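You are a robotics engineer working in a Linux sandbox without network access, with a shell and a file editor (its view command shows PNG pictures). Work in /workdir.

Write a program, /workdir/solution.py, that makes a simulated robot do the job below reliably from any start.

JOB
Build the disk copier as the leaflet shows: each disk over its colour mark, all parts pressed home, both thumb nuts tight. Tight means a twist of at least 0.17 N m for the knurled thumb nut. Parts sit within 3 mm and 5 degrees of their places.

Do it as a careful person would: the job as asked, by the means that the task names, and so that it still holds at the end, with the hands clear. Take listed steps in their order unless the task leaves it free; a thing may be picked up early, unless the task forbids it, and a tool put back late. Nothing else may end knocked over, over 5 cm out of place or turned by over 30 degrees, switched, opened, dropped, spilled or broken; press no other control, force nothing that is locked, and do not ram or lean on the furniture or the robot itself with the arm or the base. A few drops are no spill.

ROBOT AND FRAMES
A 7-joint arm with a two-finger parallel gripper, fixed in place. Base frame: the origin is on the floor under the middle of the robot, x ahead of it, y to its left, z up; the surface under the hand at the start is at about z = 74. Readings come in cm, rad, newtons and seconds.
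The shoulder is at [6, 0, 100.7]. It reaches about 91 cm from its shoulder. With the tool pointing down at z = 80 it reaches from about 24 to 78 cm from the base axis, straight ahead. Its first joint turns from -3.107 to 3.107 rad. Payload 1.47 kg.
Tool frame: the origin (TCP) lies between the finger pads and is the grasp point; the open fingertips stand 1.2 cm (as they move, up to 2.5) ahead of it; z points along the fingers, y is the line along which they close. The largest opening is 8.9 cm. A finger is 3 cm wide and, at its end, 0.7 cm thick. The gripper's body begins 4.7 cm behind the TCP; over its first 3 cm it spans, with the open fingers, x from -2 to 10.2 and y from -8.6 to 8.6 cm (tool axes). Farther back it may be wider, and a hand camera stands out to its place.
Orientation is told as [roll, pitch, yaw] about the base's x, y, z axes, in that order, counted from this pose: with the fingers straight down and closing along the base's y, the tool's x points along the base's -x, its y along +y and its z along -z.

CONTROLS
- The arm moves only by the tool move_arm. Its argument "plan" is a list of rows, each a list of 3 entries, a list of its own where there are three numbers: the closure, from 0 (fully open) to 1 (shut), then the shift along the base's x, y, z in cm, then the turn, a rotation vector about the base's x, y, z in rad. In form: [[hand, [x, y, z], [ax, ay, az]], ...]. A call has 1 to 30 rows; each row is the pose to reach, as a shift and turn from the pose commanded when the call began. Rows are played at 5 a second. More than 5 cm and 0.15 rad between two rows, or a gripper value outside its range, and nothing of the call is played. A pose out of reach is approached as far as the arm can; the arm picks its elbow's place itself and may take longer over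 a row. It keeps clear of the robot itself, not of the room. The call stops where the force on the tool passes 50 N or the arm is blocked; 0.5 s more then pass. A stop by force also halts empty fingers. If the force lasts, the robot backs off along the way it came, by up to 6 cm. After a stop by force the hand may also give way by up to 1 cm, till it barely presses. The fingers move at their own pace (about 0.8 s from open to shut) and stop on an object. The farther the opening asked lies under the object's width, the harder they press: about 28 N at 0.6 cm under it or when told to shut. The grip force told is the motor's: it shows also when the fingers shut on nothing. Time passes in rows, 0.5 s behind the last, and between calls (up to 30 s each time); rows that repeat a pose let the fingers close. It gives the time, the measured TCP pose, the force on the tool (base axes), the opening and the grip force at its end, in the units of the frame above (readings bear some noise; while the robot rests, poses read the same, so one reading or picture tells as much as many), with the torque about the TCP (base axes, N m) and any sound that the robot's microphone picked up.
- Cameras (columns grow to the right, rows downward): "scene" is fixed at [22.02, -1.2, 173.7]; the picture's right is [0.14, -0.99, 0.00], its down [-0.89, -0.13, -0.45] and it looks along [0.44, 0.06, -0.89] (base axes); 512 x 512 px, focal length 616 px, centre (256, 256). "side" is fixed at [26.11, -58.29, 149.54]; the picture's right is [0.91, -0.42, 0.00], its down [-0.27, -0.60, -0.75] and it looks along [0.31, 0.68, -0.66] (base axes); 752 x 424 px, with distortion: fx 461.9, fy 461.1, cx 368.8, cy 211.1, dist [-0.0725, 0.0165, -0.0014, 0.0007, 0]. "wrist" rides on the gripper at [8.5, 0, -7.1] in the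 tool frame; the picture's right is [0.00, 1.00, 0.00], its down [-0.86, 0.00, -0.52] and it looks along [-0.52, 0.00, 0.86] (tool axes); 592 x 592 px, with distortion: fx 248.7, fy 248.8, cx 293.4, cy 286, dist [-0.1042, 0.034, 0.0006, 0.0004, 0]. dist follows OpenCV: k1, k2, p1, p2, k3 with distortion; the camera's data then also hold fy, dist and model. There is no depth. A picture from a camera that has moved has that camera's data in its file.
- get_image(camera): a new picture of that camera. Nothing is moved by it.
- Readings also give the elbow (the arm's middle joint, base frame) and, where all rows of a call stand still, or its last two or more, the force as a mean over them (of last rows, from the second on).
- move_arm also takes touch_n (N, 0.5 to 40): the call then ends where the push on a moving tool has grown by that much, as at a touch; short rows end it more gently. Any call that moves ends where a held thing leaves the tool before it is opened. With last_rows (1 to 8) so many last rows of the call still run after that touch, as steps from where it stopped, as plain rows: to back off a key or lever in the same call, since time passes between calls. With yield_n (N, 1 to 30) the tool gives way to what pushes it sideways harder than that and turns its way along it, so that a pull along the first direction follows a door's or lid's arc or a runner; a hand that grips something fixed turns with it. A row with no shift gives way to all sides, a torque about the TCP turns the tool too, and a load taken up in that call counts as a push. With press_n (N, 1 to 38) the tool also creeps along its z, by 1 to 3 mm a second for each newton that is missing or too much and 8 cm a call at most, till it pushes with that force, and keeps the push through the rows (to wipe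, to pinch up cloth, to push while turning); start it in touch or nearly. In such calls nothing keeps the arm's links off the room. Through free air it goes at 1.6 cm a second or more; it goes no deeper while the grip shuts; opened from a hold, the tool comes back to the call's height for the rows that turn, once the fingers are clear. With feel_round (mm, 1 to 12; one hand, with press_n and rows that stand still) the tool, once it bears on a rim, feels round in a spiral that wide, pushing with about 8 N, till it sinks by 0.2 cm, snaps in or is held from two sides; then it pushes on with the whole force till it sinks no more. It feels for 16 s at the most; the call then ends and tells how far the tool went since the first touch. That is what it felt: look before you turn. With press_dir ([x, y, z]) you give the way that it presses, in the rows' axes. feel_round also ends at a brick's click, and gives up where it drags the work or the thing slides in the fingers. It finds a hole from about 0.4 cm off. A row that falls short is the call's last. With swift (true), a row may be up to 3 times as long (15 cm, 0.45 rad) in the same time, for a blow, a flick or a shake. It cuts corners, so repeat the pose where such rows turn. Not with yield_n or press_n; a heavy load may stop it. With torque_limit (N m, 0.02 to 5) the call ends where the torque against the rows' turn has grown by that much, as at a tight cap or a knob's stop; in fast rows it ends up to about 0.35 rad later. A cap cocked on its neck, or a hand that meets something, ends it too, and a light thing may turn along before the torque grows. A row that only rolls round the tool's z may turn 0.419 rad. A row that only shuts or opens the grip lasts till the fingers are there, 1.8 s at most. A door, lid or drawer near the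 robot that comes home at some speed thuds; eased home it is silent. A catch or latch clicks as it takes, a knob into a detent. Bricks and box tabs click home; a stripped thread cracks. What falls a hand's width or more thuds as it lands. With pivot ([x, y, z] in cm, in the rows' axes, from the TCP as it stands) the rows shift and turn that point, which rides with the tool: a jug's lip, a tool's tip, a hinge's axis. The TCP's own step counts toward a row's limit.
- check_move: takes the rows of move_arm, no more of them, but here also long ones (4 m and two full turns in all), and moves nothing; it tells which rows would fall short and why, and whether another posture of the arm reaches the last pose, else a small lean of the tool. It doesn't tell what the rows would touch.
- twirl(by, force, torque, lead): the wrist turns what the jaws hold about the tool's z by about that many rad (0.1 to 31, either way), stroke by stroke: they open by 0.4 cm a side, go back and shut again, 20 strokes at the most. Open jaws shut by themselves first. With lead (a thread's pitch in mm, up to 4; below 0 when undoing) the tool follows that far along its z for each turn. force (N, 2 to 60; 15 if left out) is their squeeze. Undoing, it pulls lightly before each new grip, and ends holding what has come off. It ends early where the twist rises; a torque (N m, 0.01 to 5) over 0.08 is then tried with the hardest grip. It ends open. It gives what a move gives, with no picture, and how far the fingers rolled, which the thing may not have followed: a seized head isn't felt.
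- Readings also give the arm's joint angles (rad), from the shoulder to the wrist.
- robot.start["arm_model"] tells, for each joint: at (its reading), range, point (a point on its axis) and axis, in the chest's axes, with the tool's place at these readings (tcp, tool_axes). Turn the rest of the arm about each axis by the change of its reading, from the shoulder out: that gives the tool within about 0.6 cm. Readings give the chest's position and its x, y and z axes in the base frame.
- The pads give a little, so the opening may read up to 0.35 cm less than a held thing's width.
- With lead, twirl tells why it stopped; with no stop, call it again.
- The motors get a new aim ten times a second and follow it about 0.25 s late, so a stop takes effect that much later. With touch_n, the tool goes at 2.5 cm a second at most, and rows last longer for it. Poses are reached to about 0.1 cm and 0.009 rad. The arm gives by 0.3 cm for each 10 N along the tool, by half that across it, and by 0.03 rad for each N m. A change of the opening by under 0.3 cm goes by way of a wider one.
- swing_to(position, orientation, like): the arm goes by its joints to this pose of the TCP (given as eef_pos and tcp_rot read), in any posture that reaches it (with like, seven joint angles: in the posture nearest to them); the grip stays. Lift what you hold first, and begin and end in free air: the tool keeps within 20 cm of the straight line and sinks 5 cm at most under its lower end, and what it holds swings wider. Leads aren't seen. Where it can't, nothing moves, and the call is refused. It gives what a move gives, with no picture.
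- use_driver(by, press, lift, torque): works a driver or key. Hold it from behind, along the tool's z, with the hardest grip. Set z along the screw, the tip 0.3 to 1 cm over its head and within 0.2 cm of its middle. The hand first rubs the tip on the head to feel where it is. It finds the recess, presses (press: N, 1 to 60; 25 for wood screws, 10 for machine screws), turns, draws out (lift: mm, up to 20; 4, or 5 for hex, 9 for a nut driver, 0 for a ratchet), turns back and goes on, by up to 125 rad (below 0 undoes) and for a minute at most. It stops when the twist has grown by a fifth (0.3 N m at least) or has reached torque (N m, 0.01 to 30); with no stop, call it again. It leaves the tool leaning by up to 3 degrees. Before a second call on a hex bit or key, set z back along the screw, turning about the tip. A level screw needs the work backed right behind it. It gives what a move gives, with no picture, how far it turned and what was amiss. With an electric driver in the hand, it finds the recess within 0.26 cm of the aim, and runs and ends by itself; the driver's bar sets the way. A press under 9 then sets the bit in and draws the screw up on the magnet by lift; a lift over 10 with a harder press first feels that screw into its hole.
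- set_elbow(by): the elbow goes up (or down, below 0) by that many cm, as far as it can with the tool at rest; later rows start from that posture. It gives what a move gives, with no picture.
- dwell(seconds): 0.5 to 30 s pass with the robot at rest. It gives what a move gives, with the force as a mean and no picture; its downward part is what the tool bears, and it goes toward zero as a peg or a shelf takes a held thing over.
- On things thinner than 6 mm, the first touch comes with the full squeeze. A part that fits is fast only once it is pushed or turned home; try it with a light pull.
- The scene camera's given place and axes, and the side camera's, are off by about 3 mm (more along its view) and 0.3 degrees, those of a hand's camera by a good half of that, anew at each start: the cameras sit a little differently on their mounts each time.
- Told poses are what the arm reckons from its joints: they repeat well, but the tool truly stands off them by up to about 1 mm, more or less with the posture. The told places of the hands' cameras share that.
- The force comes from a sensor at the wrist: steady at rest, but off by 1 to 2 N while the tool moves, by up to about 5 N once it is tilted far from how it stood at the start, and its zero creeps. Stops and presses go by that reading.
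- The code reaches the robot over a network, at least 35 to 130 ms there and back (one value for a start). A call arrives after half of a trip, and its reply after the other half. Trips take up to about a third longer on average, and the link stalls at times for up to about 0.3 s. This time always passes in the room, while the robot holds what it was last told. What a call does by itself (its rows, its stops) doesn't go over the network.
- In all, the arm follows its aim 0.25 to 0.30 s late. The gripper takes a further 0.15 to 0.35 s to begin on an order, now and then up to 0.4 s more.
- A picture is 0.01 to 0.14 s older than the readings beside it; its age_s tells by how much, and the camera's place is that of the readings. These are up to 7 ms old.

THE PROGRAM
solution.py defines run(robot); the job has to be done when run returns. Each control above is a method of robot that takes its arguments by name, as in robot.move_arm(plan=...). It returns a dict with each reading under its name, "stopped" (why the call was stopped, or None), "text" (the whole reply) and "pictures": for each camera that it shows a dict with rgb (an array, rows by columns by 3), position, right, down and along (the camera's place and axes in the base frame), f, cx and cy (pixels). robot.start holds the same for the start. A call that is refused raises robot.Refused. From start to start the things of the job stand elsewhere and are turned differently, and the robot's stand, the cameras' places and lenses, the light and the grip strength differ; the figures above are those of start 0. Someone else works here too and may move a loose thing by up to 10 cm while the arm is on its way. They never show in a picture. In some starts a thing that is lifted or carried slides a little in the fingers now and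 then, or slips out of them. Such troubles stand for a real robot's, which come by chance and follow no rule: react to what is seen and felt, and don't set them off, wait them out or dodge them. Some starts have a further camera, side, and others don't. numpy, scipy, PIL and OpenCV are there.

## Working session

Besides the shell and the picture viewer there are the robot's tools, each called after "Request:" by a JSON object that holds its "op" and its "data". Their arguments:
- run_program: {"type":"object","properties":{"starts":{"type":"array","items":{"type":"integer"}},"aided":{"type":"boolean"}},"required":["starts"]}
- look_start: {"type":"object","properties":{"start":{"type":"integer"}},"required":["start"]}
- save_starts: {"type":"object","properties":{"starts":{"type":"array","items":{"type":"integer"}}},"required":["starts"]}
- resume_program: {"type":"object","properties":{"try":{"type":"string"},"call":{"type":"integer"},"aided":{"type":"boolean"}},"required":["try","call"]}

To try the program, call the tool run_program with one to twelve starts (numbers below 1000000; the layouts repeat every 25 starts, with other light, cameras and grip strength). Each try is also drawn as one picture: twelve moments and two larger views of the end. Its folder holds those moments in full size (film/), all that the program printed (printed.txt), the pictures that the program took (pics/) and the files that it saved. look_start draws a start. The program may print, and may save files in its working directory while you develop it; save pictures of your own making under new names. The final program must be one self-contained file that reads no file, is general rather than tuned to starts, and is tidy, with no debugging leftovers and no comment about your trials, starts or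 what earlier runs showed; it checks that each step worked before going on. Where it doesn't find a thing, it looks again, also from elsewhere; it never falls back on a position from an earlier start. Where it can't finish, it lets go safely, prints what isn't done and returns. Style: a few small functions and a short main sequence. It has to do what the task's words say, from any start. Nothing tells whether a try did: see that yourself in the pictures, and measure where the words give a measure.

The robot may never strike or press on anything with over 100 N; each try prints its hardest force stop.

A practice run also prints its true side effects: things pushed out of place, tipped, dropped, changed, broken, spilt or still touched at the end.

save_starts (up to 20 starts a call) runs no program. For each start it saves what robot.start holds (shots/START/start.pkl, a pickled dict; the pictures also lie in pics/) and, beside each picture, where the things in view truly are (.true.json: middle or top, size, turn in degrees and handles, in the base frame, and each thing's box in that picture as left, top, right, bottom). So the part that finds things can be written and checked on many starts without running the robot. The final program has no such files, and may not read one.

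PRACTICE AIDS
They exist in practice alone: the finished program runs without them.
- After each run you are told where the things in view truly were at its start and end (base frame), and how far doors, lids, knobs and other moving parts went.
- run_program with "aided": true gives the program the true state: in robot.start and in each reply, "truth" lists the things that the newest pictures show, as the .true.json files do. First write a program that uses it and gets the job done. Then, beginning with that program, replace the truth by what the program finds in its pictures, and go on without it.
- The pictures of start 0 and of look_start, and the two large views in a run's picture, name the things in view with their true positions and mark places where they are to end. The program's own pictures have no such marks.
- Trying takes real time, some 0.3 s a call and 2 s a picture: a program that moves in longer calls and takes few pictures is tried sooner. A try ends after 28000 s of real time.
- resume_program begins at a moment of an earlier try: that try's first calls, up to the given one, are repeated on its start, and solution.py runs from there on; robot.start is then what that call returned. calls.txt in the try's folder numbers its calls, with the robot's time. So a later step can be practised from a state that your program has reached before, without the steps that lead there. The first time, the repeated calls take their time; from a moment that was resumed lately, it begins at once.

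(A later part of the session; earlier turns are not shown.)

```bash
cd /workdir; cmp copier.py solution.py && echo same; wc -l solution.py; cat runs/034_start915/printed.txt | tail -40; cat runs/034_start921/printed.txt | head -20; cat rp.py; cat src/55_scout.py
```

```text
same
1887 solution.py
Trouble with the white disk: it slipped out of the fingers.
Trouble with the white disk: the fingers cannot get at the white disk.
Trouble with the white disk: the fingers cannot get at the white disk.
Trouble with the white disk: the fingers cannot get at the white disk.
Trouble with the white disk: the white disk was not found.
Trouble with the white disk: the white disk was not found.
Stopped, since the white disk could not be fitted. Not done: white disk, top bar, left nut, right nut.
Looking again: the base was not found.
Looking again: the base does not show clearly.
The copier is built, and both nuts are tight.
"""replays the survey of a run from its pictures"""
from dx import *
import sys,dev,warnings; warnings.simplefilter('ignore')
from sv import wview
class RP(Job):
    def __init__(s,run):
        n=int(run.split('start')[1]); st=pickle.load(open(f'shots/{n%25}/start.pkl','rb'))
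        st['pictures']['scene']=dev.pics(run,'scene')[0]
        Job.__init__(s,type('R',(),{'start':st})()); s.P=dev.pics(run); s.k=0
        s.arm.open=lambda w:None; s.arm.look=s.look
    def look(s): s.k+=1; return wview(s.P[s.k]).correct(s.arm.mount)
    def travel(s,p): pass
    def look_round(s,target,distance,sides,*w):
        out=[]
        while len(out)<len(sides):
            v=wview(s.P[s.k+1]); u=v.project(target)
            if np.linalg.norm(u-v.centre)>25: break
            out.append(s.look())
        return out
    def find_parts(s,v): pass
if __name__=='__main__':
    r=RP(sys.argv[1]); r.survey(56)
    for n,p in r.bench.poses.items():
        if n not in r.bench.slots: print(n,show(p))
    pickle.dump((r.bench,r.arm.mount,r.arm.aim,0,None,None,r.white),open(f'runs/{sys.argv[1]}/state_0.pkl','wb')); print(r.k)
# ---------------------------------------------------------------- looking round

HIGH = 31      # a height of the tool over the table at which it clears all that stands there
ALL_ROUND = (0.8, 2.4, 3.9, 5.5)


def viewpoint(target, distance, yaw, lean=0.0):
    """The tool's pose from which the hand's camera has a point in the middle of its picture."""
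    return shift(target) @ turn(yaw * Z) @ DOWN @ turn(lean * Y) @ shift(-apply(LENS, distance * Z))


def solve_mount(views, fits, base):
    """The camera's offset and the one pose of the base that agree best with its poses in the views."""
    points = np.array(list(itertools.product((-11, -4, 4, 11), (-4.5, 4.5), (0, 3))) + [(-12, 0, 13), (12, 0, 13)])
    seen = [view.project(apply(pose, points)) for view, pose in zip(views, fits)]

    def poses(x):
        return shift(x[:3]) @ turn(x[3:6]), base @ flat(x[6], x[7], 0, x[8])

    def errors(x):
        mount, pose = poses(x)
        misses = [view.correct(mount).project(apply(pose, points)) - pixels for view, pixels in zip(views, seen)]
        return np.r_[np.ravel(misses), x[:3] / (0.2, 0.2, 0.5), x[3:6] / 0.004]

    return poses(optimize.least_squares(errors, np.zeros(9), loss="soft_l1", f_scale=0.5).x)


class Scout:
    """Moves the arm through free air and finds things."""

    def __init__(self, robot):
        self.arm, self.bench, self.white = Arm(robot), Bench(), None
        self.linkage = self.arm.linkage
        self.shoulder = self.linkage.points[0]
        self.held, self.grasp = None, None      # the part in the hand, and its pose in the tool frame
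        self.lost = None      # the last known pose of a part that has gone missing
        scene = View(robot.start["pictures"]["scene"])
        self.centre = scene.eye + scene.pose[:3, 2] * (TABLE - scene.eye[2]) / scene.pose[2, 2]

    def carried(self):
        hand = hand_solid(self.arm.opening)
        return union([hand, SHAPES[self.held].solid.at(self.grasp)]) if self.held else hand

    def travel(self, pose):
        """Goes to a pose through free air; where the arm falls short, it goes on from a better posture."""
        arm = self.arm
        for _ in range(3):
            stopped = arm.follow(plan_way(self.linkage, arm.aim, arm.joints[6], pose, self.carried(), self.bench.solids(self.held)))
            must(stopped != OUT_OF_REACH and stopped)
            arm.settle()
            if not stopped:
                break
        must(stopped)

    def overhead(self, pose):
        """The tool's pose raised till all that it carries is higher than the posts."""
        lowest = span(self.carried().at(pose))[0]
        return raised(self.linkage, pose, pose[2, 3] + TABLE + STUD_TOP + 1.5 - lowest)

    def look_round(self, target, distance, sides, *without):
        """Views of a point from some sides, told from the way out from the robot, as far as the arm gets there."""
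        views, hand, obstacles = [], self.carried(), self.bench.solids(self.held)
        ways = sorted(itertools.product((1, 1.25, 1.5), (0, -0.3, 0.3), (0, 0.25, 0.5, -0.25, -0.45)),
                      key=lambda way: 2 * way[0] + 0.5 * abs(way[1]) + abs(way[2]))
        for side in heading(target - self.shoulder) + np.array(sides):
            poses = np.array([viewpoint(target, k * distance, side + yaw, lean) for k, yaw, lean in ways])
            eyes = (poses @ LENS)[:, :3, 3]
            clear = ray_hits(eyes, target - eyes, self.bench.solids(self.held, *without)) > 0.93
            joints, margins = self.linkage.solve(poses)
            room = np.minimum(gap(poses[:, None] @ hand.poses, hand.halves, obstacles, 3),
                              gap(self.linkage.link_poses(joints), self.linkage.links.halves, obstacles, 3))
            for pose in poses[clear & (margins > 0.1) & (room > 2.9)][:1]:
                self.travel(pose)
                views.append(self.arm.look())
        return views

    def sweep(self, radius):
        """Views from an arc high over the place that the scene camera looks at."""
        views = []
        for angle in heading(self.centre - self.shoulder) + 0.3 * np.arange(-3, 4):
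            self.travel(flat(*self.shoulder[:2], TABLE + HIGH, angle) @ flat(radius, 0, 0, PI / 2) @ DOWN)
            views.append(self.arm.look())
        self.white = white_of(views)
        return views

    def sights(self, colour, views, *without):
        """The views with their layers for a colour; what is known and is no mere floor is left out of them."""
        covers = [SHAPES[name].solid.at(pose) for name, pose in self.bench.poses.items()
                  if name not in ("rack", "tray", "top bar", "bar rests", *without)]
        return [(view, colour_layers(view, colour, self.white, covers)) for view in views]

    def colour_order(self, views, places, *without):
        """For each of the disks' colours the place that has it, and how clearly they show."""
        table = np.array([colour_at(places, self.sights(colour, views, *without)).mean(1) for colour in DISK_COLOURS])
        order = optimize.linear_sum_assignment(-table)[1]
        return order, table[range(6), order].mean()

    def refit(self, name, views, doubt, searches=(1.0, 0.3)):
        if self.held:
            self.bench.poses[self.held] = self.arm.pose @ self.grasp
        return fit(SHAPES[name], self.bench.poses[name], views, self.bench.solids(name), doubt, searches=searches)

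    def shown_at(self, name, pose, views, least):
        """The pose, near the given one, at which the views show a part's edges and some of its colour; None if they do not."""
        shape, others = SHAPES[name], self.bench.solids(name)
        crooked = np.r_[0, 0, 0, 0.12 * pose[:3, np.argmin(shape.solid.halves[0])]]
        match = fit(shape, pose, views, others, np.r_[sliding(shape, pose, 0.1, (0.15, 0.15, 0.4)), [crooked]])
        points = apply(match.pose, probes(shape)[2])
        tints = np.concatenate([sample(layers, view.project(points))[view.shows(points, others), 0]
                                for view, layers in self.sights(shape.colour, views, *self.bench.poses)])
        tinted = tints.sum() > 0.05 * len(tints) or name in WALLS      # a wall shows its tint only where it lies flat
        return match.pose if match.share > least and tinted else None

    def confirm(self, name, views, doubt):
        """Corrects a thing's pose from the views; it is trouble if they do not show it there."""
        match = self.refit(name, views, doubt)
        if match.share < 0.35:
            raise Trouble(f"the {name} is not where it was")
        self.bench.correct(name, match.pose)

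    def sight(self, name, views, slack):
        """Corrects a part's pose from the views, by way of the rack or tray if it stands in one."""
        holder = self.bench.holders.get(name)
        if holder in ("rack", "tray"):
            self.confirm(holder, views, loose(slack, 0.05 * slack, 0.001))
            self.confirm(name, views, loose(0.05, 0.002, 0.01, 0.005))
        else:
            self.confirm(name, views, loose(slack, 0.15 * slack))

    def find_standing(self, name, views, centre, reach, floor=TABLE, part=None):
        """The two ways round in which a large flat thing, or a part of it, may stand where its colour shows."""
        shape = SHAPES[name] if part is None else SHAPES[name]._replace(solid=part)
        points = lattice(centre, reach, [floor - centre[2, 3] + 2 * shape.solid.halves[0, 2]], 1.0)
        pose, merit = search(shape, self.sights(shape.colour, views), points, self.bench.solids(name), shift(floor * Z))
        if merit < 0.35:
            raise Trouble(f"the {name} was not found")
        middle = shape.solid.poses[0]
        return [pose @ middle @ half @ inverse(middle) for half in HALF_TURNS]

    def find_holders(self, views):
        """Finds the tray and the rack, and what stands in their slots."""
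        bench, dots = self.bench, np.outer(np.linspace(-0.5, 0.5, 5), Y)
        stick = apply(SLOTS["boot stick"][1], top_of(SHAPES["boot stick"]) + dots)[None]
        tabs = np.array([apply(slot, top_of(SHAPES["red disk"]) + dots) for slot in DISK_SLOTS])
        purple = self.sights("purple", views)
        bench.put("tray", max(self.find_standing("tray", views, shift(self.centre), 55),
                              key=lambda pose: colour_at(apply(pose, stick), purple).mean()))
        bench.put("rack", max(self.find_standing("rack", views, shift(self.centre), 55, part=RACK_FRONT),
                              key=lambda pose: self.colour_order(views, apply(pose, tabs))[1]))
        for name in ("tray", "rack"):
            self.confirm(name, views, loose(0.6, 0.04, 0.001))
        order, clearness = self.colour_order(views, apply(bench.poses["rack"], tabs))
        if clearness < 0.35:
            raise Trouble("the disks were not found")
        disks = {f"{colour} disk": ("rack", DISK_SLOTS[k]) for colour, k in zip(DISK_COLOURS, order)}
        bench.slots.update({**SLOTS, **disks})
        for name in bench.slots:
            bench.put(name, *bench.home(name))

    def find_base(self, views):
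        fits = [fit(SHAPES["base"], pose, views, self.bench.solids("base"), loose(0.6, 0.04, 0.001))
                for pose in self.find_standing("base", views, self.bench.middle(), 30)]
        best = max(fits, key=lambda match: match.share + self.colour_order(views, apply(match.pose, MARKS))[1])
        self.bench.put("base", best.pose)

    def find_bar(self, views):
        bench = self.bench
        bench.put("top bar", self.find_standing("top bar", views, bench.middle(), 30, TABLE + RESTS)[0], "bar rests")
        self.confirm("top bar", views, loose(0.6, 0.04))
        bench.put("bar rests", bench.poses["top bar"])
        bench.slots["top bar"] = ("bar rests", np.eye(4))

    def find_others(self, names, views):
        """Finds things that are no part of the job, where they are there, so as to keep clear of them."""
        middle = self.bench.middle()
        for name in names:
            shape, yaws = SHAPES[name], heading(middle[:3, 0]) + np.array([-1, 1]) * (PI if name == "cell holder" else 0.3)
            points = lattice(middle, 75, [13], 1.5) if name in LEAFLETS else lattice(middle @ shift(50, 0, 0), 22, [1.5], 0.7)
            sights, others = self.sights(shape.colour, views, name), self.bench.solids(name)
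            pose, merit = search(shape, sights, points, others, shift(TABLE * Z), yaws)
            if merit > (0.35 if name in LEAFLETS else 0.25):
                self.bench.put(name, pose)

    def calibrate(self):
        """Finds how the hand's camera sits on its mount, from views of the base all round."""
        base = self.bench.poses["base"]
        views = self.look_round(apply(base, 3 * Z), 28, (0.6, 1.8, 3.1, 4.3, 5.5), "base")
        fits = [self.refit("base", [view], loose(0.5, 0.03, 0.3, 0.01)) for view in views]
        clear = [(view, match.pose) for view, match in zip(views, fits) if match.share > 0.4]
        if len(clear) < 3:
            raise Trouble("the base does not show clearly")
        self.arm.mount, self.bench.poses["base"] = solve_mount(*zip(*clear), base)
        return views

    def guess(self, name, views, barred):
        """The point at which a part most likely lies: anywhere on the bench, or ever farther round where it was lost."""
        shape, bar, others = SHAPES[name], self.bench.poses["bar rests"], union([self.bench.solids(), *barred])
        sights = self.sights(shape.colour, views)
        if name in LOOSE:
            points = lattice(self.bench.middle() @ shift(12, -4, 0), (43, 32), (0.7, 1.7, 2.7), 0.7)
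        else:
            points = lattice(shift(self.lost[:2, 3], TABLE), 5 + 7 * len(barred), (0.7, 2.3, 4.5, 7), 0.7)
        found = [search(shape, sights, points, others)]
        if name == "power module":      # it hardly shows on the dark bar
            found.append(search(shape, sights, lattice(bar, (13, 2.4), [1.5], 0.3), others, shift(0, 0, bar[2, 3] + 0.6)))
        return apply(max(found, key=lambda entry: entry[1])[0], middle_of(shape))

    def identify(self, names, spot, views):
        """Which of some parts of one colour lies at a spot, and how; None if none of them does."""
        sights, solids = self.sights(SHAPES[names[0]].colour, views), self.bench.solids()
        starts = lattice(shift(spot + 0.6 * Z), 0.7, [0], 0.7).reshape(-1, 3)
        floors = np.unique((starts[:, 2] - ray_hits(starts, -Z, solids)).round(1))
        found = {name: locate(SHAPES[name], spot, sights, solids, floors) for name in names}
        name = max(found, key=lambda name: found[name][0])
        merit, pose = found[name]
        if name in CARDS:
            pose = best_way_round(SHAPES[name], pose, views, solids, (X, Y, Z))
        if merit > 1.25 or name not in LOOSE and self.shown_at(name, pose, views, 0.62) is not None:
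            depths = floors - span(SHAPES[name].solid.at(pose))[0]      # it cannot have sunk into its floor
            return name, shift(depths[depths < 0.25].max(initial=0) * Z) @ pose
        return None

    def find_loose(self, names, views):
        """Finds parts that lie about, by their colours in the views, and makes sure of each from close by."""
        missing, barred = list(names), [cylinder(24, (TABLE - 5, TABLE + HIGH))]
        while missing and len(barred) < 7:
            shape = SHAPES[missing[0]]
            spot = self.guess(missing[0], views, barred)
            close = self.look_round(spot, min(15.5 + 2.2 * shape.solid.halves.max(), 29), ALL_ROUND)
            alike = [name for name in missing if SHAPES[name].colour == shape.colour and name != NUTS[NUTS[0] in missing]]
            found = self.identify(alike, spot, close) if close else None
            if found:
                self.bench.put(*found)
                missing.remove(found[0])
            else:
                barred.append(box(1.5, 1.5, 5).at(shift(spot)))
                views = close + (self.overview() if missing[0] in LOOSE else views)
        if missing:
            raise Trouble(f"the {missing[0]} was not found")

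    def overview(self):
        """Views of the whole bench from above."""
        places = apply(self.bench.middle(), [(-4, -12, 0), (-4, 10, 0), (16, 10, 0), (36, 12, 0), (36, -12, 0), (16, -14, 0)])
        return [view for k, place in enumerate(places) for view in self.look_round(place + 3 * Z, 32, [(0.7, -0.7)[k % 2]])]

    def find_parts(self, views):
        """Finds anew the loose parts that are not yet fitted; the fan may stand in a slot of the tray."""
        bench, slot = self.bench, self.bench.poses["tray"] @ FAN_SLOT
        names = [name for name in LOOSE if not bench.fitted(name)]
        bench.forget(*names)
        if "fan" in names and colour_at(lattice(slot, (0, 2), (3, 4, 5), 1), self.sights("black", views)).mean() > 0.55:
            bench.put("fan", slot, "tray")
        self.find_loose([name for name in names if name not in bench.poses], views)

    def read_marks(self, views):
        order, clearness = self.colour_order(views, apply(self.bench.poses["base"], MARKS), "base")
        if clearness < 0.3:
            raise Trouble("the colour marks do not show")
        for colour, k in zip(DISK_COLOURS, order):
            self.bench.seats[f"{colour} disk"] = SEATS[f"{colour} disk"]._replace(x=DISK_X[k])

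    def survey(self, radius):
        """Finds all the things of the job."""
        self.arm.open(WIDEST)
        self.travel(raised(self.linkage, self.arm.aim, TABLE + HIGH))
        self.bench = Bench()
        views = self.sweep(radius)
        for find in (self.find_holders, self.find_bar, self.find_base):
            find(views)
        self.find_others(LEAFLETS, views)
        close = self.calibrate()
        self.read_marks(close)
        views = [view.correct(self.arm.mount) for view in views + close] + self.overview()
        for name in ("tray", "rack", "top bar"):
            self.confirm(name, views, loose(0.3, 0.02, 0.001))
        self.find_others(SPARES, views)
        self.find_parts(views)

    def get_bearings(self):
        """Surveys the bench, and again from elsewhere if something is not found."""
        for radius in (56, 50, 61):
            try:
                return self.survey(radius)
            except Trouble as trouble:
                print(f"Looking again: {trouble}.")
        raise Trouble("the things of the job were not all found")

    def find_moved(self, name, views):
        """Makes sure of a large thing's pose, and looks for it round about if it is not there."""
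        shape, was = SHAPES[name], self.bench.poses[name]
        if self.refit(name, views, loose(0.5, 0.03, 0.001)).share < 0.35:
            inside = [other for other, holder in self.bench.holders.items() if holder == name]
            points = lattice(was, 14, [2 * shape.solid.halves[0, 2]], 1.0)
            sights, others = self.sights(shape.colour, views, name, *inside), self.bench.solids(name, *inside)
            self.bench.correct(name, search(shape, sights, points, others, was, (-0.8, 0.8))[0])
        self.confirm(name, views, loose(0.6, 0.04, 0.001))

    def look_for(self, name, pose, holder):
        """Looks from several sides whether a part is at a pose, or near it, and notes it there if so; returns the views."""
        self.bench.put(name, pose, holder)
        views = self.look_round(apply(pose, top_of(SHAPES[name])), 22, ALL_ROUND, name)
        self.bench.forget(name)
        pose = self.shown_at(name, pose, views, 0.46 if name in CARDS else 0.54) if views else None
        if pose is not None:
            self.bench.put(name, pose, holder)
        return views

    def tell_ends(self, name):
        """Looks which end of a wall is its top; that does not show from its back."""
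        bench, shape = self.bench, SHAPES[name]
        views = self.look_round(apply(bench.poses[name], middle_of(shape)), 24, ALL_ROUND, name)
        bench.put(name, best_way_round(shape, bench.poses[name], views, bench.solids(name), [Y]))
        self.confirm(name, views, loose(0.1, 0.02))

    def look_again(self, name):
        """Finds out where things are now, and a part that has given trouble above all."""
        self.arm.open(WIDEST)
        bench, views = self.bench, self.overview()
        for large in ("base", "tray", "rack"):
            self.find_moved(large, views)
        self.find_others(SPARES, views)
        self.lost = bench.poses.get(name, self.lost)
        bench.forget(name)
        for pose, holder in ([] if name in LOOSE else [bench.home(name)]) + [(bench.seat(name), "base")]:
            if name not in bench.poses and np.linalg.norm((pose - self.lost)[:2, 3]) < 15:
                views = views + self.look_for(name, pose, holder)
        if name not in bench.poses and name not in LOOSE:
            self.find_loose([name], views)
        self.find_parts(views)
```

```bash
cd /workdir; cat src/60_job.py src/70_main.py
```

```text
# ---------------------------------------------------------------- handling

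NUDGES = [0.075 * np.sqrt(k) * np.array([np.cos(2.4 * k), np.sin(2.4 * k)]) for k in range(22)]
Goal = namedtuple("Goal", "holder place depth")      # a pose in a holder's frame, at the bottom of a slot that deep


class Handler(Scout):
    """Takes parts, carries them and leaves them."""

    def __init__(self, robot):
        super().__init__(robot)
        self.origin, self.width = None, 0      # where the held part came from, and the opening that holds it
        self.missed = []      # tool poses in which the fingers did not get a part

    def plan(self, name, grasps, goals, drawbacks, rise):
        """The best way to carry a part; it shuns grasps that have failed."""
        for missed in self.missed:
            tool = inverse(self.bench.poses[name]) @ missed
            grasps = [(width, tools, hold + 3 * nearly(tools, tool, 1.5, 0.4)) for width, tools, hold in grasps]
        return plan_carry(self.linkage, self.bench, name, grasps, goals, drawbacks, rise)

    def straddle(self, grip):
        """Reaches round a part that only just fits: one finger pushes it on till the other drops past it."""
        closing = grip[:3, 1]
        foot = min(apply(grip, [(x, WIDEST / 2 + 0.7, fingertip(WIDEST)) for x in (-1.5, 1.5)]), key=lambda point: point[2])
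        tilted = twist(foot, np.r_[0, 0, 0, 0.13 * np.cross(Z, closing)]) @ grip
        steps = ((tilted, 0.35, 1.0), (tilted, -0.25, 0.15), (grip, -0.45, 0.03))
        return any(self.arm.move(shift(offset * closing) @ pose, step, touch_n=6) for pose, offset, step in steps)

    def reach(self, name, grip, width):
        """Brings the open fingers round a part, for a very thin one down to the floor; tells whether they met something."""
        if width + REACH_IN > WIDEST:
            return self.straddle(grip)
        if np.ptp(span(SHAPES[name].solid.at(self.bench.poses[name]))) > 0.6:
            return self.arm.move(grip, 1.0, touch_n=6)
        self.arm.move(shift(0.2 * Z) @ grip, 1.0, touch_n=6)
        self.arm.rise(-0.8, 0.1, touch_n=3)
        return self.arm.rise(0.1)

    def pick(self, name, plan):
        """Looks at a part from above and from close by, and lifts it with the planned grasp."""
        arm, poses = self.arm, self.bench.poses
        self.travel(self.overhead(poses[name] @ plan.tool))
        arm.open(plan.width + REACH_IN)
        far = arm.look()
        self.sight(name, [far], 0.3)
        grip = poses[name] @ plan.tool
        self.travel(shift(0, 0, span(SHAPES[name].solid.at(poses[name]))[1] + 1 - apply(grip, 2.6 * Z)[2]) @ grip)
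        near = arm.look()
        if name in LOOSE:
            self.sight(name, [near], 0.15)
        self.sight(name, [far, near], 0.15)
        grip = poses[name] @ plan.tool
        if not self.reach(name, grip, plan.width):
            arm.open(0)
        if arm.closure < 1 or abs(arm.opening - plan.width) > 0.4:
            self.missed.append(grip)
            raise Trouble(f"the fingers did not get the {name}")
        error = inverse(grip) @ arm.pose
        tool = plan.tool @ shift(error[:3, 3] * (1, 0, 1)) @ turn(rotation_between(np.eye(4), error) * Y)
        self.held, self.grasp, self.width = name, inverse(tool), arm.opening
        self.origin, self.bench.holders[name] = (poses[name], self.bench.holders[name]), None
        must(arm.rise(2.5, 0.8))

    def check_grasp(self, view):
        """Finds where the part is in the fingers, in case it has slid or swung."""
        shape, tool = SHAPES[self.held], self.arm.pose
        side, closing, along = tool[:3, :3].T
        ways = np.array([[*0.04 * closing, 0, 0, 0], [*0.04 * side, 0, 0, 0], [0, 0, 0.04, *0.005 * along],
                         [0, 0, 0.6, 0, 0, 0], [*0.3 * side, 0, 0, 0], [0, 0, 0, *0.1 * closing]])
        still, slid, swung = (fit(shape, tool @ self.grasp, [view], self.bench.solids(self.held), ways[:count],
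                                  apply(tool, 1.5 * Z)) for count in (3, 4, 6))
        if max(still.share, slid.share, swung.share) < 0.34 and still.count:
            raise Trouble(f"the {self.held} does not show in the fingers as it should")
        if swung.share > max(1.35 * still.share, 1.35 * slid.share, 0.5):
            self.grasp = inverse(tool) @ swung.pose
        elif slid.share > 1.12 * still.share:
            self.slide((slid.pose - tool @ self.grasp)[2, 3])

    def slide(self, rise):
        self.grasp = inverse(self.arm.pose) @ shift(0, 0, rise) @ self.arm.pose @ self.grasp

    def tool_over(self, goal, height, nudge=(0, 0)):
        return self.bench.poses[goal.holder] @ shift(nudge, height) @ goal.place @ inverse(self.grasp)

    def height_over(self, goal):
        return (self.arm.pose @ self.grasp - self.bench.poses[goal.holder] @ goal.place)[2, 3]

    def aim_at(self, holder, doubt):
        """Looks at the held part and at what it is to go into, unless it hides that."""
        view = self.arm.look()
        self.check_grasp(view)
        if self.held != "top bar":
            self.confirm(holder, [view], loose(doubt, 0.05 * doubt, 0.001))

    def hover(self, goal):
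        """Carries the held part to just above a slot, taking aim on the way."""
        self.travel(self.overhead(self.tool_over(goal, goal.depth)))
        self.aim_at(goal.holder, 0.3)
        self.travel(self.tool_over(goal, goal.depth + 3.5))
        if self.arm.move(self.tool_over(goal, goal.depth + 1.5), 0.5, touch_n=6):
            must(self.arm.rise(1.5))
        self.aim_at(goal.holder, 0.1)

    def touch(self, goal, nudge, start=1.5):
        """Lets the held part down a little way into a slot; tells whether it met something."""
        self.arm.move(self.tool_over(goal, goal.depth + start, nudge), touch_n=6)
        return self.arm.move(self.tool_over(goal, goal.depth - 0.7, nudge), 0.25, touch_n=4)

    def sidle(self, goal, nudge):
        """Leads a disk in corner first, pushing a wall that leans inward out of its way; tells whether it met something."""
        arm, corner = self.arm, shift(0, 3.5, 0)
        tilted = goal._replace(place=goal.place @ corner @ turn(-0.17 * X) @ inverse(corner))
        arm.move(self.tool_over(tilted, goal.depth + 1, nudge - 0.5 * Y[:2]), 1.5, touch_n=6)
        if arm.rise(-1.45, 0.25, touch_n=4):
            return True
        arm.move(self.tool_over(tilted, goal.depth - 0.45, nudge + 0.45 * Y[:2]), 0.1, touch_n=2.5)
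        pivot = arm.aim @ self.grasp @ corner @ shift(0.4 * Z)
        upright = pivot @ turn(0.17 * X) @ inverse(pivot) @ arm.aim
        return arm.move(upright, 0.2, touch_n=4) or arm.move(self.tool_over(goal, goal.depth - 0.7, nudge), 0.1, touch_n=4)

    def goes_in(self, goal, nudge, enter, slack, force):
        """Tries once to push the held part down its slot, and takes it back up if it stays higher than the slack."""
        arm, heard = self.arm, self.arm.snaps
        if not enter(goal, nudge) and self.height_over(goal) > 1:
            arm.rise(0.7 - self.height_over(goal), 0.4, touch_n=8)
        if self.height_over(goal) < 0.9 and arm.snaps == heard:
            arm.rise(-self.height_over(goal) - (0.6 if force else 0), 0.15, touch_n=force or 5)
        if arm.snaps > heard and self.height_over(goal) > 0.06:      # a catch may take before the part is quite down
            arm.rise(-0.8, 0.1, touch_n=15)
        if arm.snaps > heard or self.height_over(goal) < slack:
            return True
        must(arm.rise(goal.depth + 1.5 - self.height_over(goal), 1.5))
        return False

    def feel_slide(self, goal):
        """Touches the held part down beside its slot, to learn how far it has slid in the fingers."""
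        must(self.arm.rise(2.5, 1.5))
        if self.touch(goal, (0, 0.7 * np.sign(goal.place[1, 3] + 0.1)), 4):
            self.slide(goal.depth - self.height_over(goal))
            must(self.arm.rise(1.5))

    def lower(self, goal, force):
        """Puts the held part into a slot, and pushes it on towards the bottom with a force; it feels for the way in."""
        self.hover(goal)
        if self.goes_in(goal, (0, 0), self.touch, 0.2, force):
            return
        if goal.depth > 1:
            self.feel_slide(goal)
        enter = self.sidle if goal.depth > 5 else self.touch
        for nudge in NUDGES:
            if goal.depth < 1:
                self.aim_at(goal.holder, 0.1)
            if self.goes_in(goal, nudge, enter, np.clip(goal.depth - 0.7, 0.2, 0.9), force):
                return
        raise Trouble(f"the {self.held} does not go in")

    def release(self, pose, holder=None):
        """Leaves the held part at a pose, and lifts the fingers over it."""
        name, self.held = self.held, None
        self.arm.open(self.arm.opening + LET_GO)
        self.bench.put(name, pose, holder)
        must(self.arm.rise(span(SHAPES[name].solid.at(pose))[1] + 2 - apply(self.arm.aim, 2.6 * Z)[2], 1.5))

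    def set_down(self, pose, holder=None):
        """Leaves the held part in a holder's slot, or on what lies under the pose."""
        if holder in ("rack", "tray"):
            place = inverse(self.bench.poses[holder]) @ pose
            self.lower(Goal(holder, place, SLAB - place[2, 3]), 4)
        else:
            self.travel(shift(0, 0, 1.5) @ pose @ inverse(self.grasp))
            self.check_grasp(self.arm.look())
            self.arm.move(shift(0, 0, -0.7) @ pose @ inverse(self.grasp), 0.25, touch_n=3)
        self.release(pose, holder)

    def set_aside(self, name):
        """Leaves a part in its slot, or else on a free spot, upright if that can be done; tells whether it could."""
        sag = 0.6 if name in NUTS else 0      # a nut is so low that the fingertips may meet the table first
        for goals, holder in resting_places(self.bench, name, self.shoulder):
            drawbacks = np.zeros(len(goals)) if holder else righting_costs(self.linkage, self.bench, name, goals)
            drawbacks[nearly(goals, self.bench.poses[name], 0 if holder else 6, 0.4)] = np.inf
            goals, drawbacks = goals[drawbacks < np.inf], drawbacks[drawbacks < np.inf]
            plan = self.plan(name, grasps_of(name, self.bench.poses[name]), shift(0, 0, sag) @ goals, drawbacks, 3)
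            if plan.cost < np.inf:
                self.pick(name, plan)
                self.set_down(goals[plan.goal], holder)
                if name in WALLS and not holder:
                    self.tell_ends(name)
                else:
                    self.sight(name, [self.arm.look()], 0.4)
                return True
        return False

    def press(self, name):
        """Presses on a part's top with the shut fingertips; tells how far above its seat it stays."""
        arm, seat = self.arm, self.bench.seat(name)
        tools = np.array([seat @ turn(k * PI / 4 * Z) @ DOWN @ turn(lean * axis)
                          for k in range(8) for axis in (X, Y) for lean in np.arange(-4, 5) * 0.12])
        tips = box(1.5, 0.7, (fingertip(0), fingertip(0))).corners() @ tools[:, :3, :3].swapaxes(1, 2)
        lowest = tips[..., 2:] < tips[..., 2:].min(1, keepdims=True) + 0.01
        tools[:, :3, 3] = apply(seat, top_of(SHAPES[name])) - (tips * lowest).sum(1) / lowest.sum(1)
        costs = tightness(self.linkage, tools, hand_solid(0), 3, self.bench.solids(name)) + lean_cost(tools)
        if costs.min() == np.inf:
            raise Trouble(f"the fingers cannot press the {name}")
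        tool = tools[np.argmin(costs + 0.1 * np.linalg.norm(rotation_between(arm.aim, tools), axis=1))]
        self.travel(self.overhead(tool))
        arm.open(0)
        self.travel(shift(0, 0, 2.5) @ tool)
        heard = arm.snaps
        arm.rise(-3, 0.3, touch_n=4)
        if arm.snaps == heard:
            arm.rise(-2.5, 0.15, touch_n=20)
        left = arm.pose[2, 3] - tool[2, 3]
        must(arm.move(shift(0, 0, 2.5) @ tool))
        return left

    def let_go(self):
        """Puts back what the fingers still hold, or else sets it down where it is, and lifts the hand clear."""
        arm = self.arm
        if self.held and arm.opening > self.width - 0.15:
            try:
                self.set_down(*self.origin)
            except Trouble:
                if self.held and arm.opening > self.width - 0.15:
                    arm.rise(TABLE - arm.aim[2, 3], 0.4, touch_n=4)
        if self.held:
            self.lost = arm.pose @ self.grasp
            self.bench.forget(self.held)
        self.held = None
        arm.open(arm.opening + LET_GO)
        arm.rise(5, 1.5)
        self.travel(self.overhead(arm.aim))


# ---------------------------------------------------------------- the job

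AWKWARD = 7      # a plan that costs more than this is worth a new grasp on the way
ATTEMPTS = 6


class Job(Handler):
    """Fits the parts to the base."""

    def __init__(self, robot):
        super().__init__(robot)
        self.undone = list(SEATS)
        self.mended = 0      # how many of the pops heard have been seen to
        self.jammed = None      # a part that was pressed in vain, and has to come out again

    def plan_fitting(self, name):
        """The plan that takes a part straight to its seat, its place there, and how far above that it is left."""
        seat = self.bench.seats[name]
        choices = [(flat(*seat[:4]) @ alike, early) for alike in SHAPES[name].alike for early in sorted({0, seat.glides})]
        goals = np.array([self.bench.poses["base"] @ shift(0, 0, early) @ place for place, early in choices])
        grasps = turning_grasps() if name in NUTS else grasps_of(name, self.bench.poses[name])
        plan = self.plan(name, grasps, goals, [early for _, early in choices], seat.mouth - seat.z + 2)
        return plan, *choices[plan.goal or 0]

    def make_way(self, name):
        """Stands a part where it can be taken better, or else moves one of its neighbours; tells whether it could."""
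        if self.bench.astray(name) and self.set_aside(name):
            return True
        if name == "front wall" and "back wall" in self.undone:      # the leaflet has both in one step
            self.install("back wall")
            return True
        return any(self.set_aside(other) for other in self.bench.neighbours(name, 10))

    def prepare(self, name):
        """Moves loose parts till there is a good way to take a part to its seat, and returns that way."""
        if name == CARDS[0] and self.bench.astray(name) and not self.bench.astray(CARDS[1]):
            self.bench.swap(*CARDS)      # they are alike, and the one that still stands is in the other's way
        for moves in range(6):
            riders = [other for other in self.bench.neighbours(name, 0.6) if name == "top bar"
                      and span(SHAPES[other].solid.at(self.bench.poses[other]))[1] > TABLE + RESTS + 0.4]
            plan, place, early = self.plan_fitting(name)
            movable = self.bench.astray(name) and name not in WALLS and moves < (1 if name in CARDS else 2)
            awkward = plan.cost == np.inf or (plan.cost > AWKWARD and movable)
            if not (riders or awkward) or not self.make_way([*riders, name][0]):
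                break
        if plan.cost == np.inf:
            raise Trouble(f"the fingers cannot get at the {name}")
        return plan, place, early

    def bring(self, name):
        """Takes a part to its seat and leaves it there; tells whether it was felt to stop short."""
        seat = self.bench.seats[name]
        for _ in range(3):
            plan, place, early = self.prepare(name)
            goal = Goal("base", shift(0, 0, early) @ place, seat.mouth - seat.z - early)
            self.pick(name, plan)
            if name not in NUTS:
                self.lower(goal, 0 if early else 12 if seat.snaps else 5)
            elif not self.start_thread(seat):
                self.set_down(*self.origin)
                self.bench.poses[name] = self.bench.poses[name] @ shift(1.2 * Z) @ turn(PI * X)      # it is upside down
                continue
            short = self.height_over(goal) > 0.25
            self.release(self.bench.poses["base"] @ place, "base")
            return short
        raise Trouble(f"the {name} takes the thread neither way up")

    def wound_back(self, tool):
        """A pose of the tool, turned about its own axis so that the wrist has room for a stroke."""
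        tools = np.array([tool @ turn(k * PI / 12 * Z) for k in range(24)])
        return tools[np.argmin(abs(self.linkage.solve(tools)[0][:, 6] + 1.7))]

    def start_thread(self, seat):
        """Sets the held nut on its stud and turns it till it withstands a light pull; False if it just slides over the stud."""
        arm, base = self.arm, self.bench.poses["base"]
        place = inverse(base) @ self.wound_back(base @ flat(*seat[:4]) @ inverse(self.grasp)) @ self.grasp
        goal = Goal("base", flat(*seat[:3], heading(place[:3, 0])), seat.mouth - seat.z)
        self.hover(goal)
        for nudge in NUDGES:
            must(arm.move(self.tool_over(goal, goal.depth + 0.8, nudge)))
            arm.move(self.tool_over(goal, -0.1, nudge), 0.15, touch_n=4)
            if self.height_over(goal) < 0.25 and not arm.rise(1.5, 0.15, touch_n=6):
                return False
            turned = twist((arm.aim @ self.grasp)[:3, 3], np.array([0, 0, -0.1, 0, 0, -2.6])) @ arm.aim
            must(arm.move(turned))
            if arm.rise(0.8, 0.1, touch_n=3):
                must(arm.move(shift(0, 0, 0.05) @ turned))
                return True
        raise Trouble(f"the {self.held} does not take the thread")

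    def tighten(self, name):
        """Runs a nut down its stud till the twist rises, and pulls it up well over the twist asked for."""
        arm, seat = self.arm, self.bench.seat(name)
        for _ in range(6):
            tool = self.wound_back(seat @ shift(0, 0, 0.2 + fingertip(2.4) + 2 * PITCH) @ DOWN)
            arm.open(2.4 + REACH_IN)
            self.travel(shift(0, 0, 3) @ tool)
            must(arm.move(tool, 1.0, touch_n=6))
            tight = "twist" in (arm.twirl(4 * PI, lead=10 * PITCH, torque=0.22) or "")
            if tight:
                arm.twirl(2.0, lead=10 * PITCH, torque=0.3)
            arm.open(2.4 + REACH_IN)
            arm.rise(1.5, 1.5)      # this may fall short till the wrist is unwound
            must(arm.move(arm.aim @ turn(-arm.joints[6] / 2 * Z)))
            must(arm.rise(2, 1.5))
            if tight:
                return
        raise Trouble(f"the {name} does not get tight")

    def stands_proud(self, name):
        """Looks whether a part stands higher than its seat; it is trouble if it is not there at all."""
        match = self.refit(name, [self.arm.look()], loose(0.05, 0.01, 0.4, 0.005))
        if match.share < 0.35:
            raise Trouble(f"the {name} does not show in its seat")
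        return (match.pose - self.bench.seat(name))[2, 3] > 0.3

    def secure(self, name, heard, short):
        """Makes sure that a part in its seat is home: heard to snap, seen to be down, pressed or screwed tight."""
        if name in NUTS:
            self.tighten(name)
            if self.stands_proud(name):
                raise Trouble(f"the {name} has not gone down")
        elif self.arm.snaps == heard and (short or self.bench.seats[name].snaps or self.stands_proud(name)):
            if abs(self.press(name)) > 0.25 and self.arm.snaps == heard:
                self.jammed = name
                raise Trouble(f"the {name} does not go home")

    def install(self, name):
        """Fits a part; after trouble it lets go, looks where things are and tries again."""
        heard, short = self.arm.snaps, False
        for attempt in range(ATTEMPTS):
            try:
                if attempt:
                    self.let_go()
                    self.look_again(name)
                if not self.bench.fitted(name) or name == self.jammed:
                    self.jammed = None
                    short = self.bring(name)
                self.secure(name, heard, short)
                return self.undone.remove(name)
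            except Trouble as trouble:
                print(f"Trouble with the {name}: {trouble}.")
        raise Trouble(f"the {name} could not be fitted")

    def find_popped(self):
        """After a catch was heard to pop, the part that looks least seated is to be pressed again, or fitted anew if it leans."""
        arm, bench = self.arm, self.bench
        names = [name for name, seat in SEATS.items() if seat.snaps and bench.fitted(name)]
        if arm.pops == self.mended or not names:
            return
        self.mended = arm.pops
        if arm.pops > ATTEMPTS:
            raise Trouble("parts keep popping out of their catches")
        views = self.look_round(apply(bench.poses["base"], 5 * Z), 28, ALL_ROUND, "base", *SEATS)
        self.confirm("base", views, loose(0.3, 0.02, 0.001))
        poses = {name: self.refit(name, views, loose(0.3, 0.02, 0.1, 0.2)).pose for name in names}
        offsets = {name: np.linalg.norm(apply(poses[name] - bench.poses[name], top_of(SHAPES[name]))) for name in names}
        name = max(names, key=offsets.get)
        self.undone.insert(0, name)
        if offsets[name] > 0.4:
            bench.put(name, poses[name])


def run(robot):
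    job = Job(robot)
    try:
        job.get_bearings()
        while job.undone:
            job.install(job.undone[0])
            job.find_popped()
        print("The copier is built, and both nuts are tight.")
    except Exception as trouble:
        print(f"Stopped, since {trouble}. Not done: {', '.join(job.undone)}.")
    try:
        job.let_go()
    except Trouble as trouble:
        print(f"The hand is not clear: {trouble}.")
```

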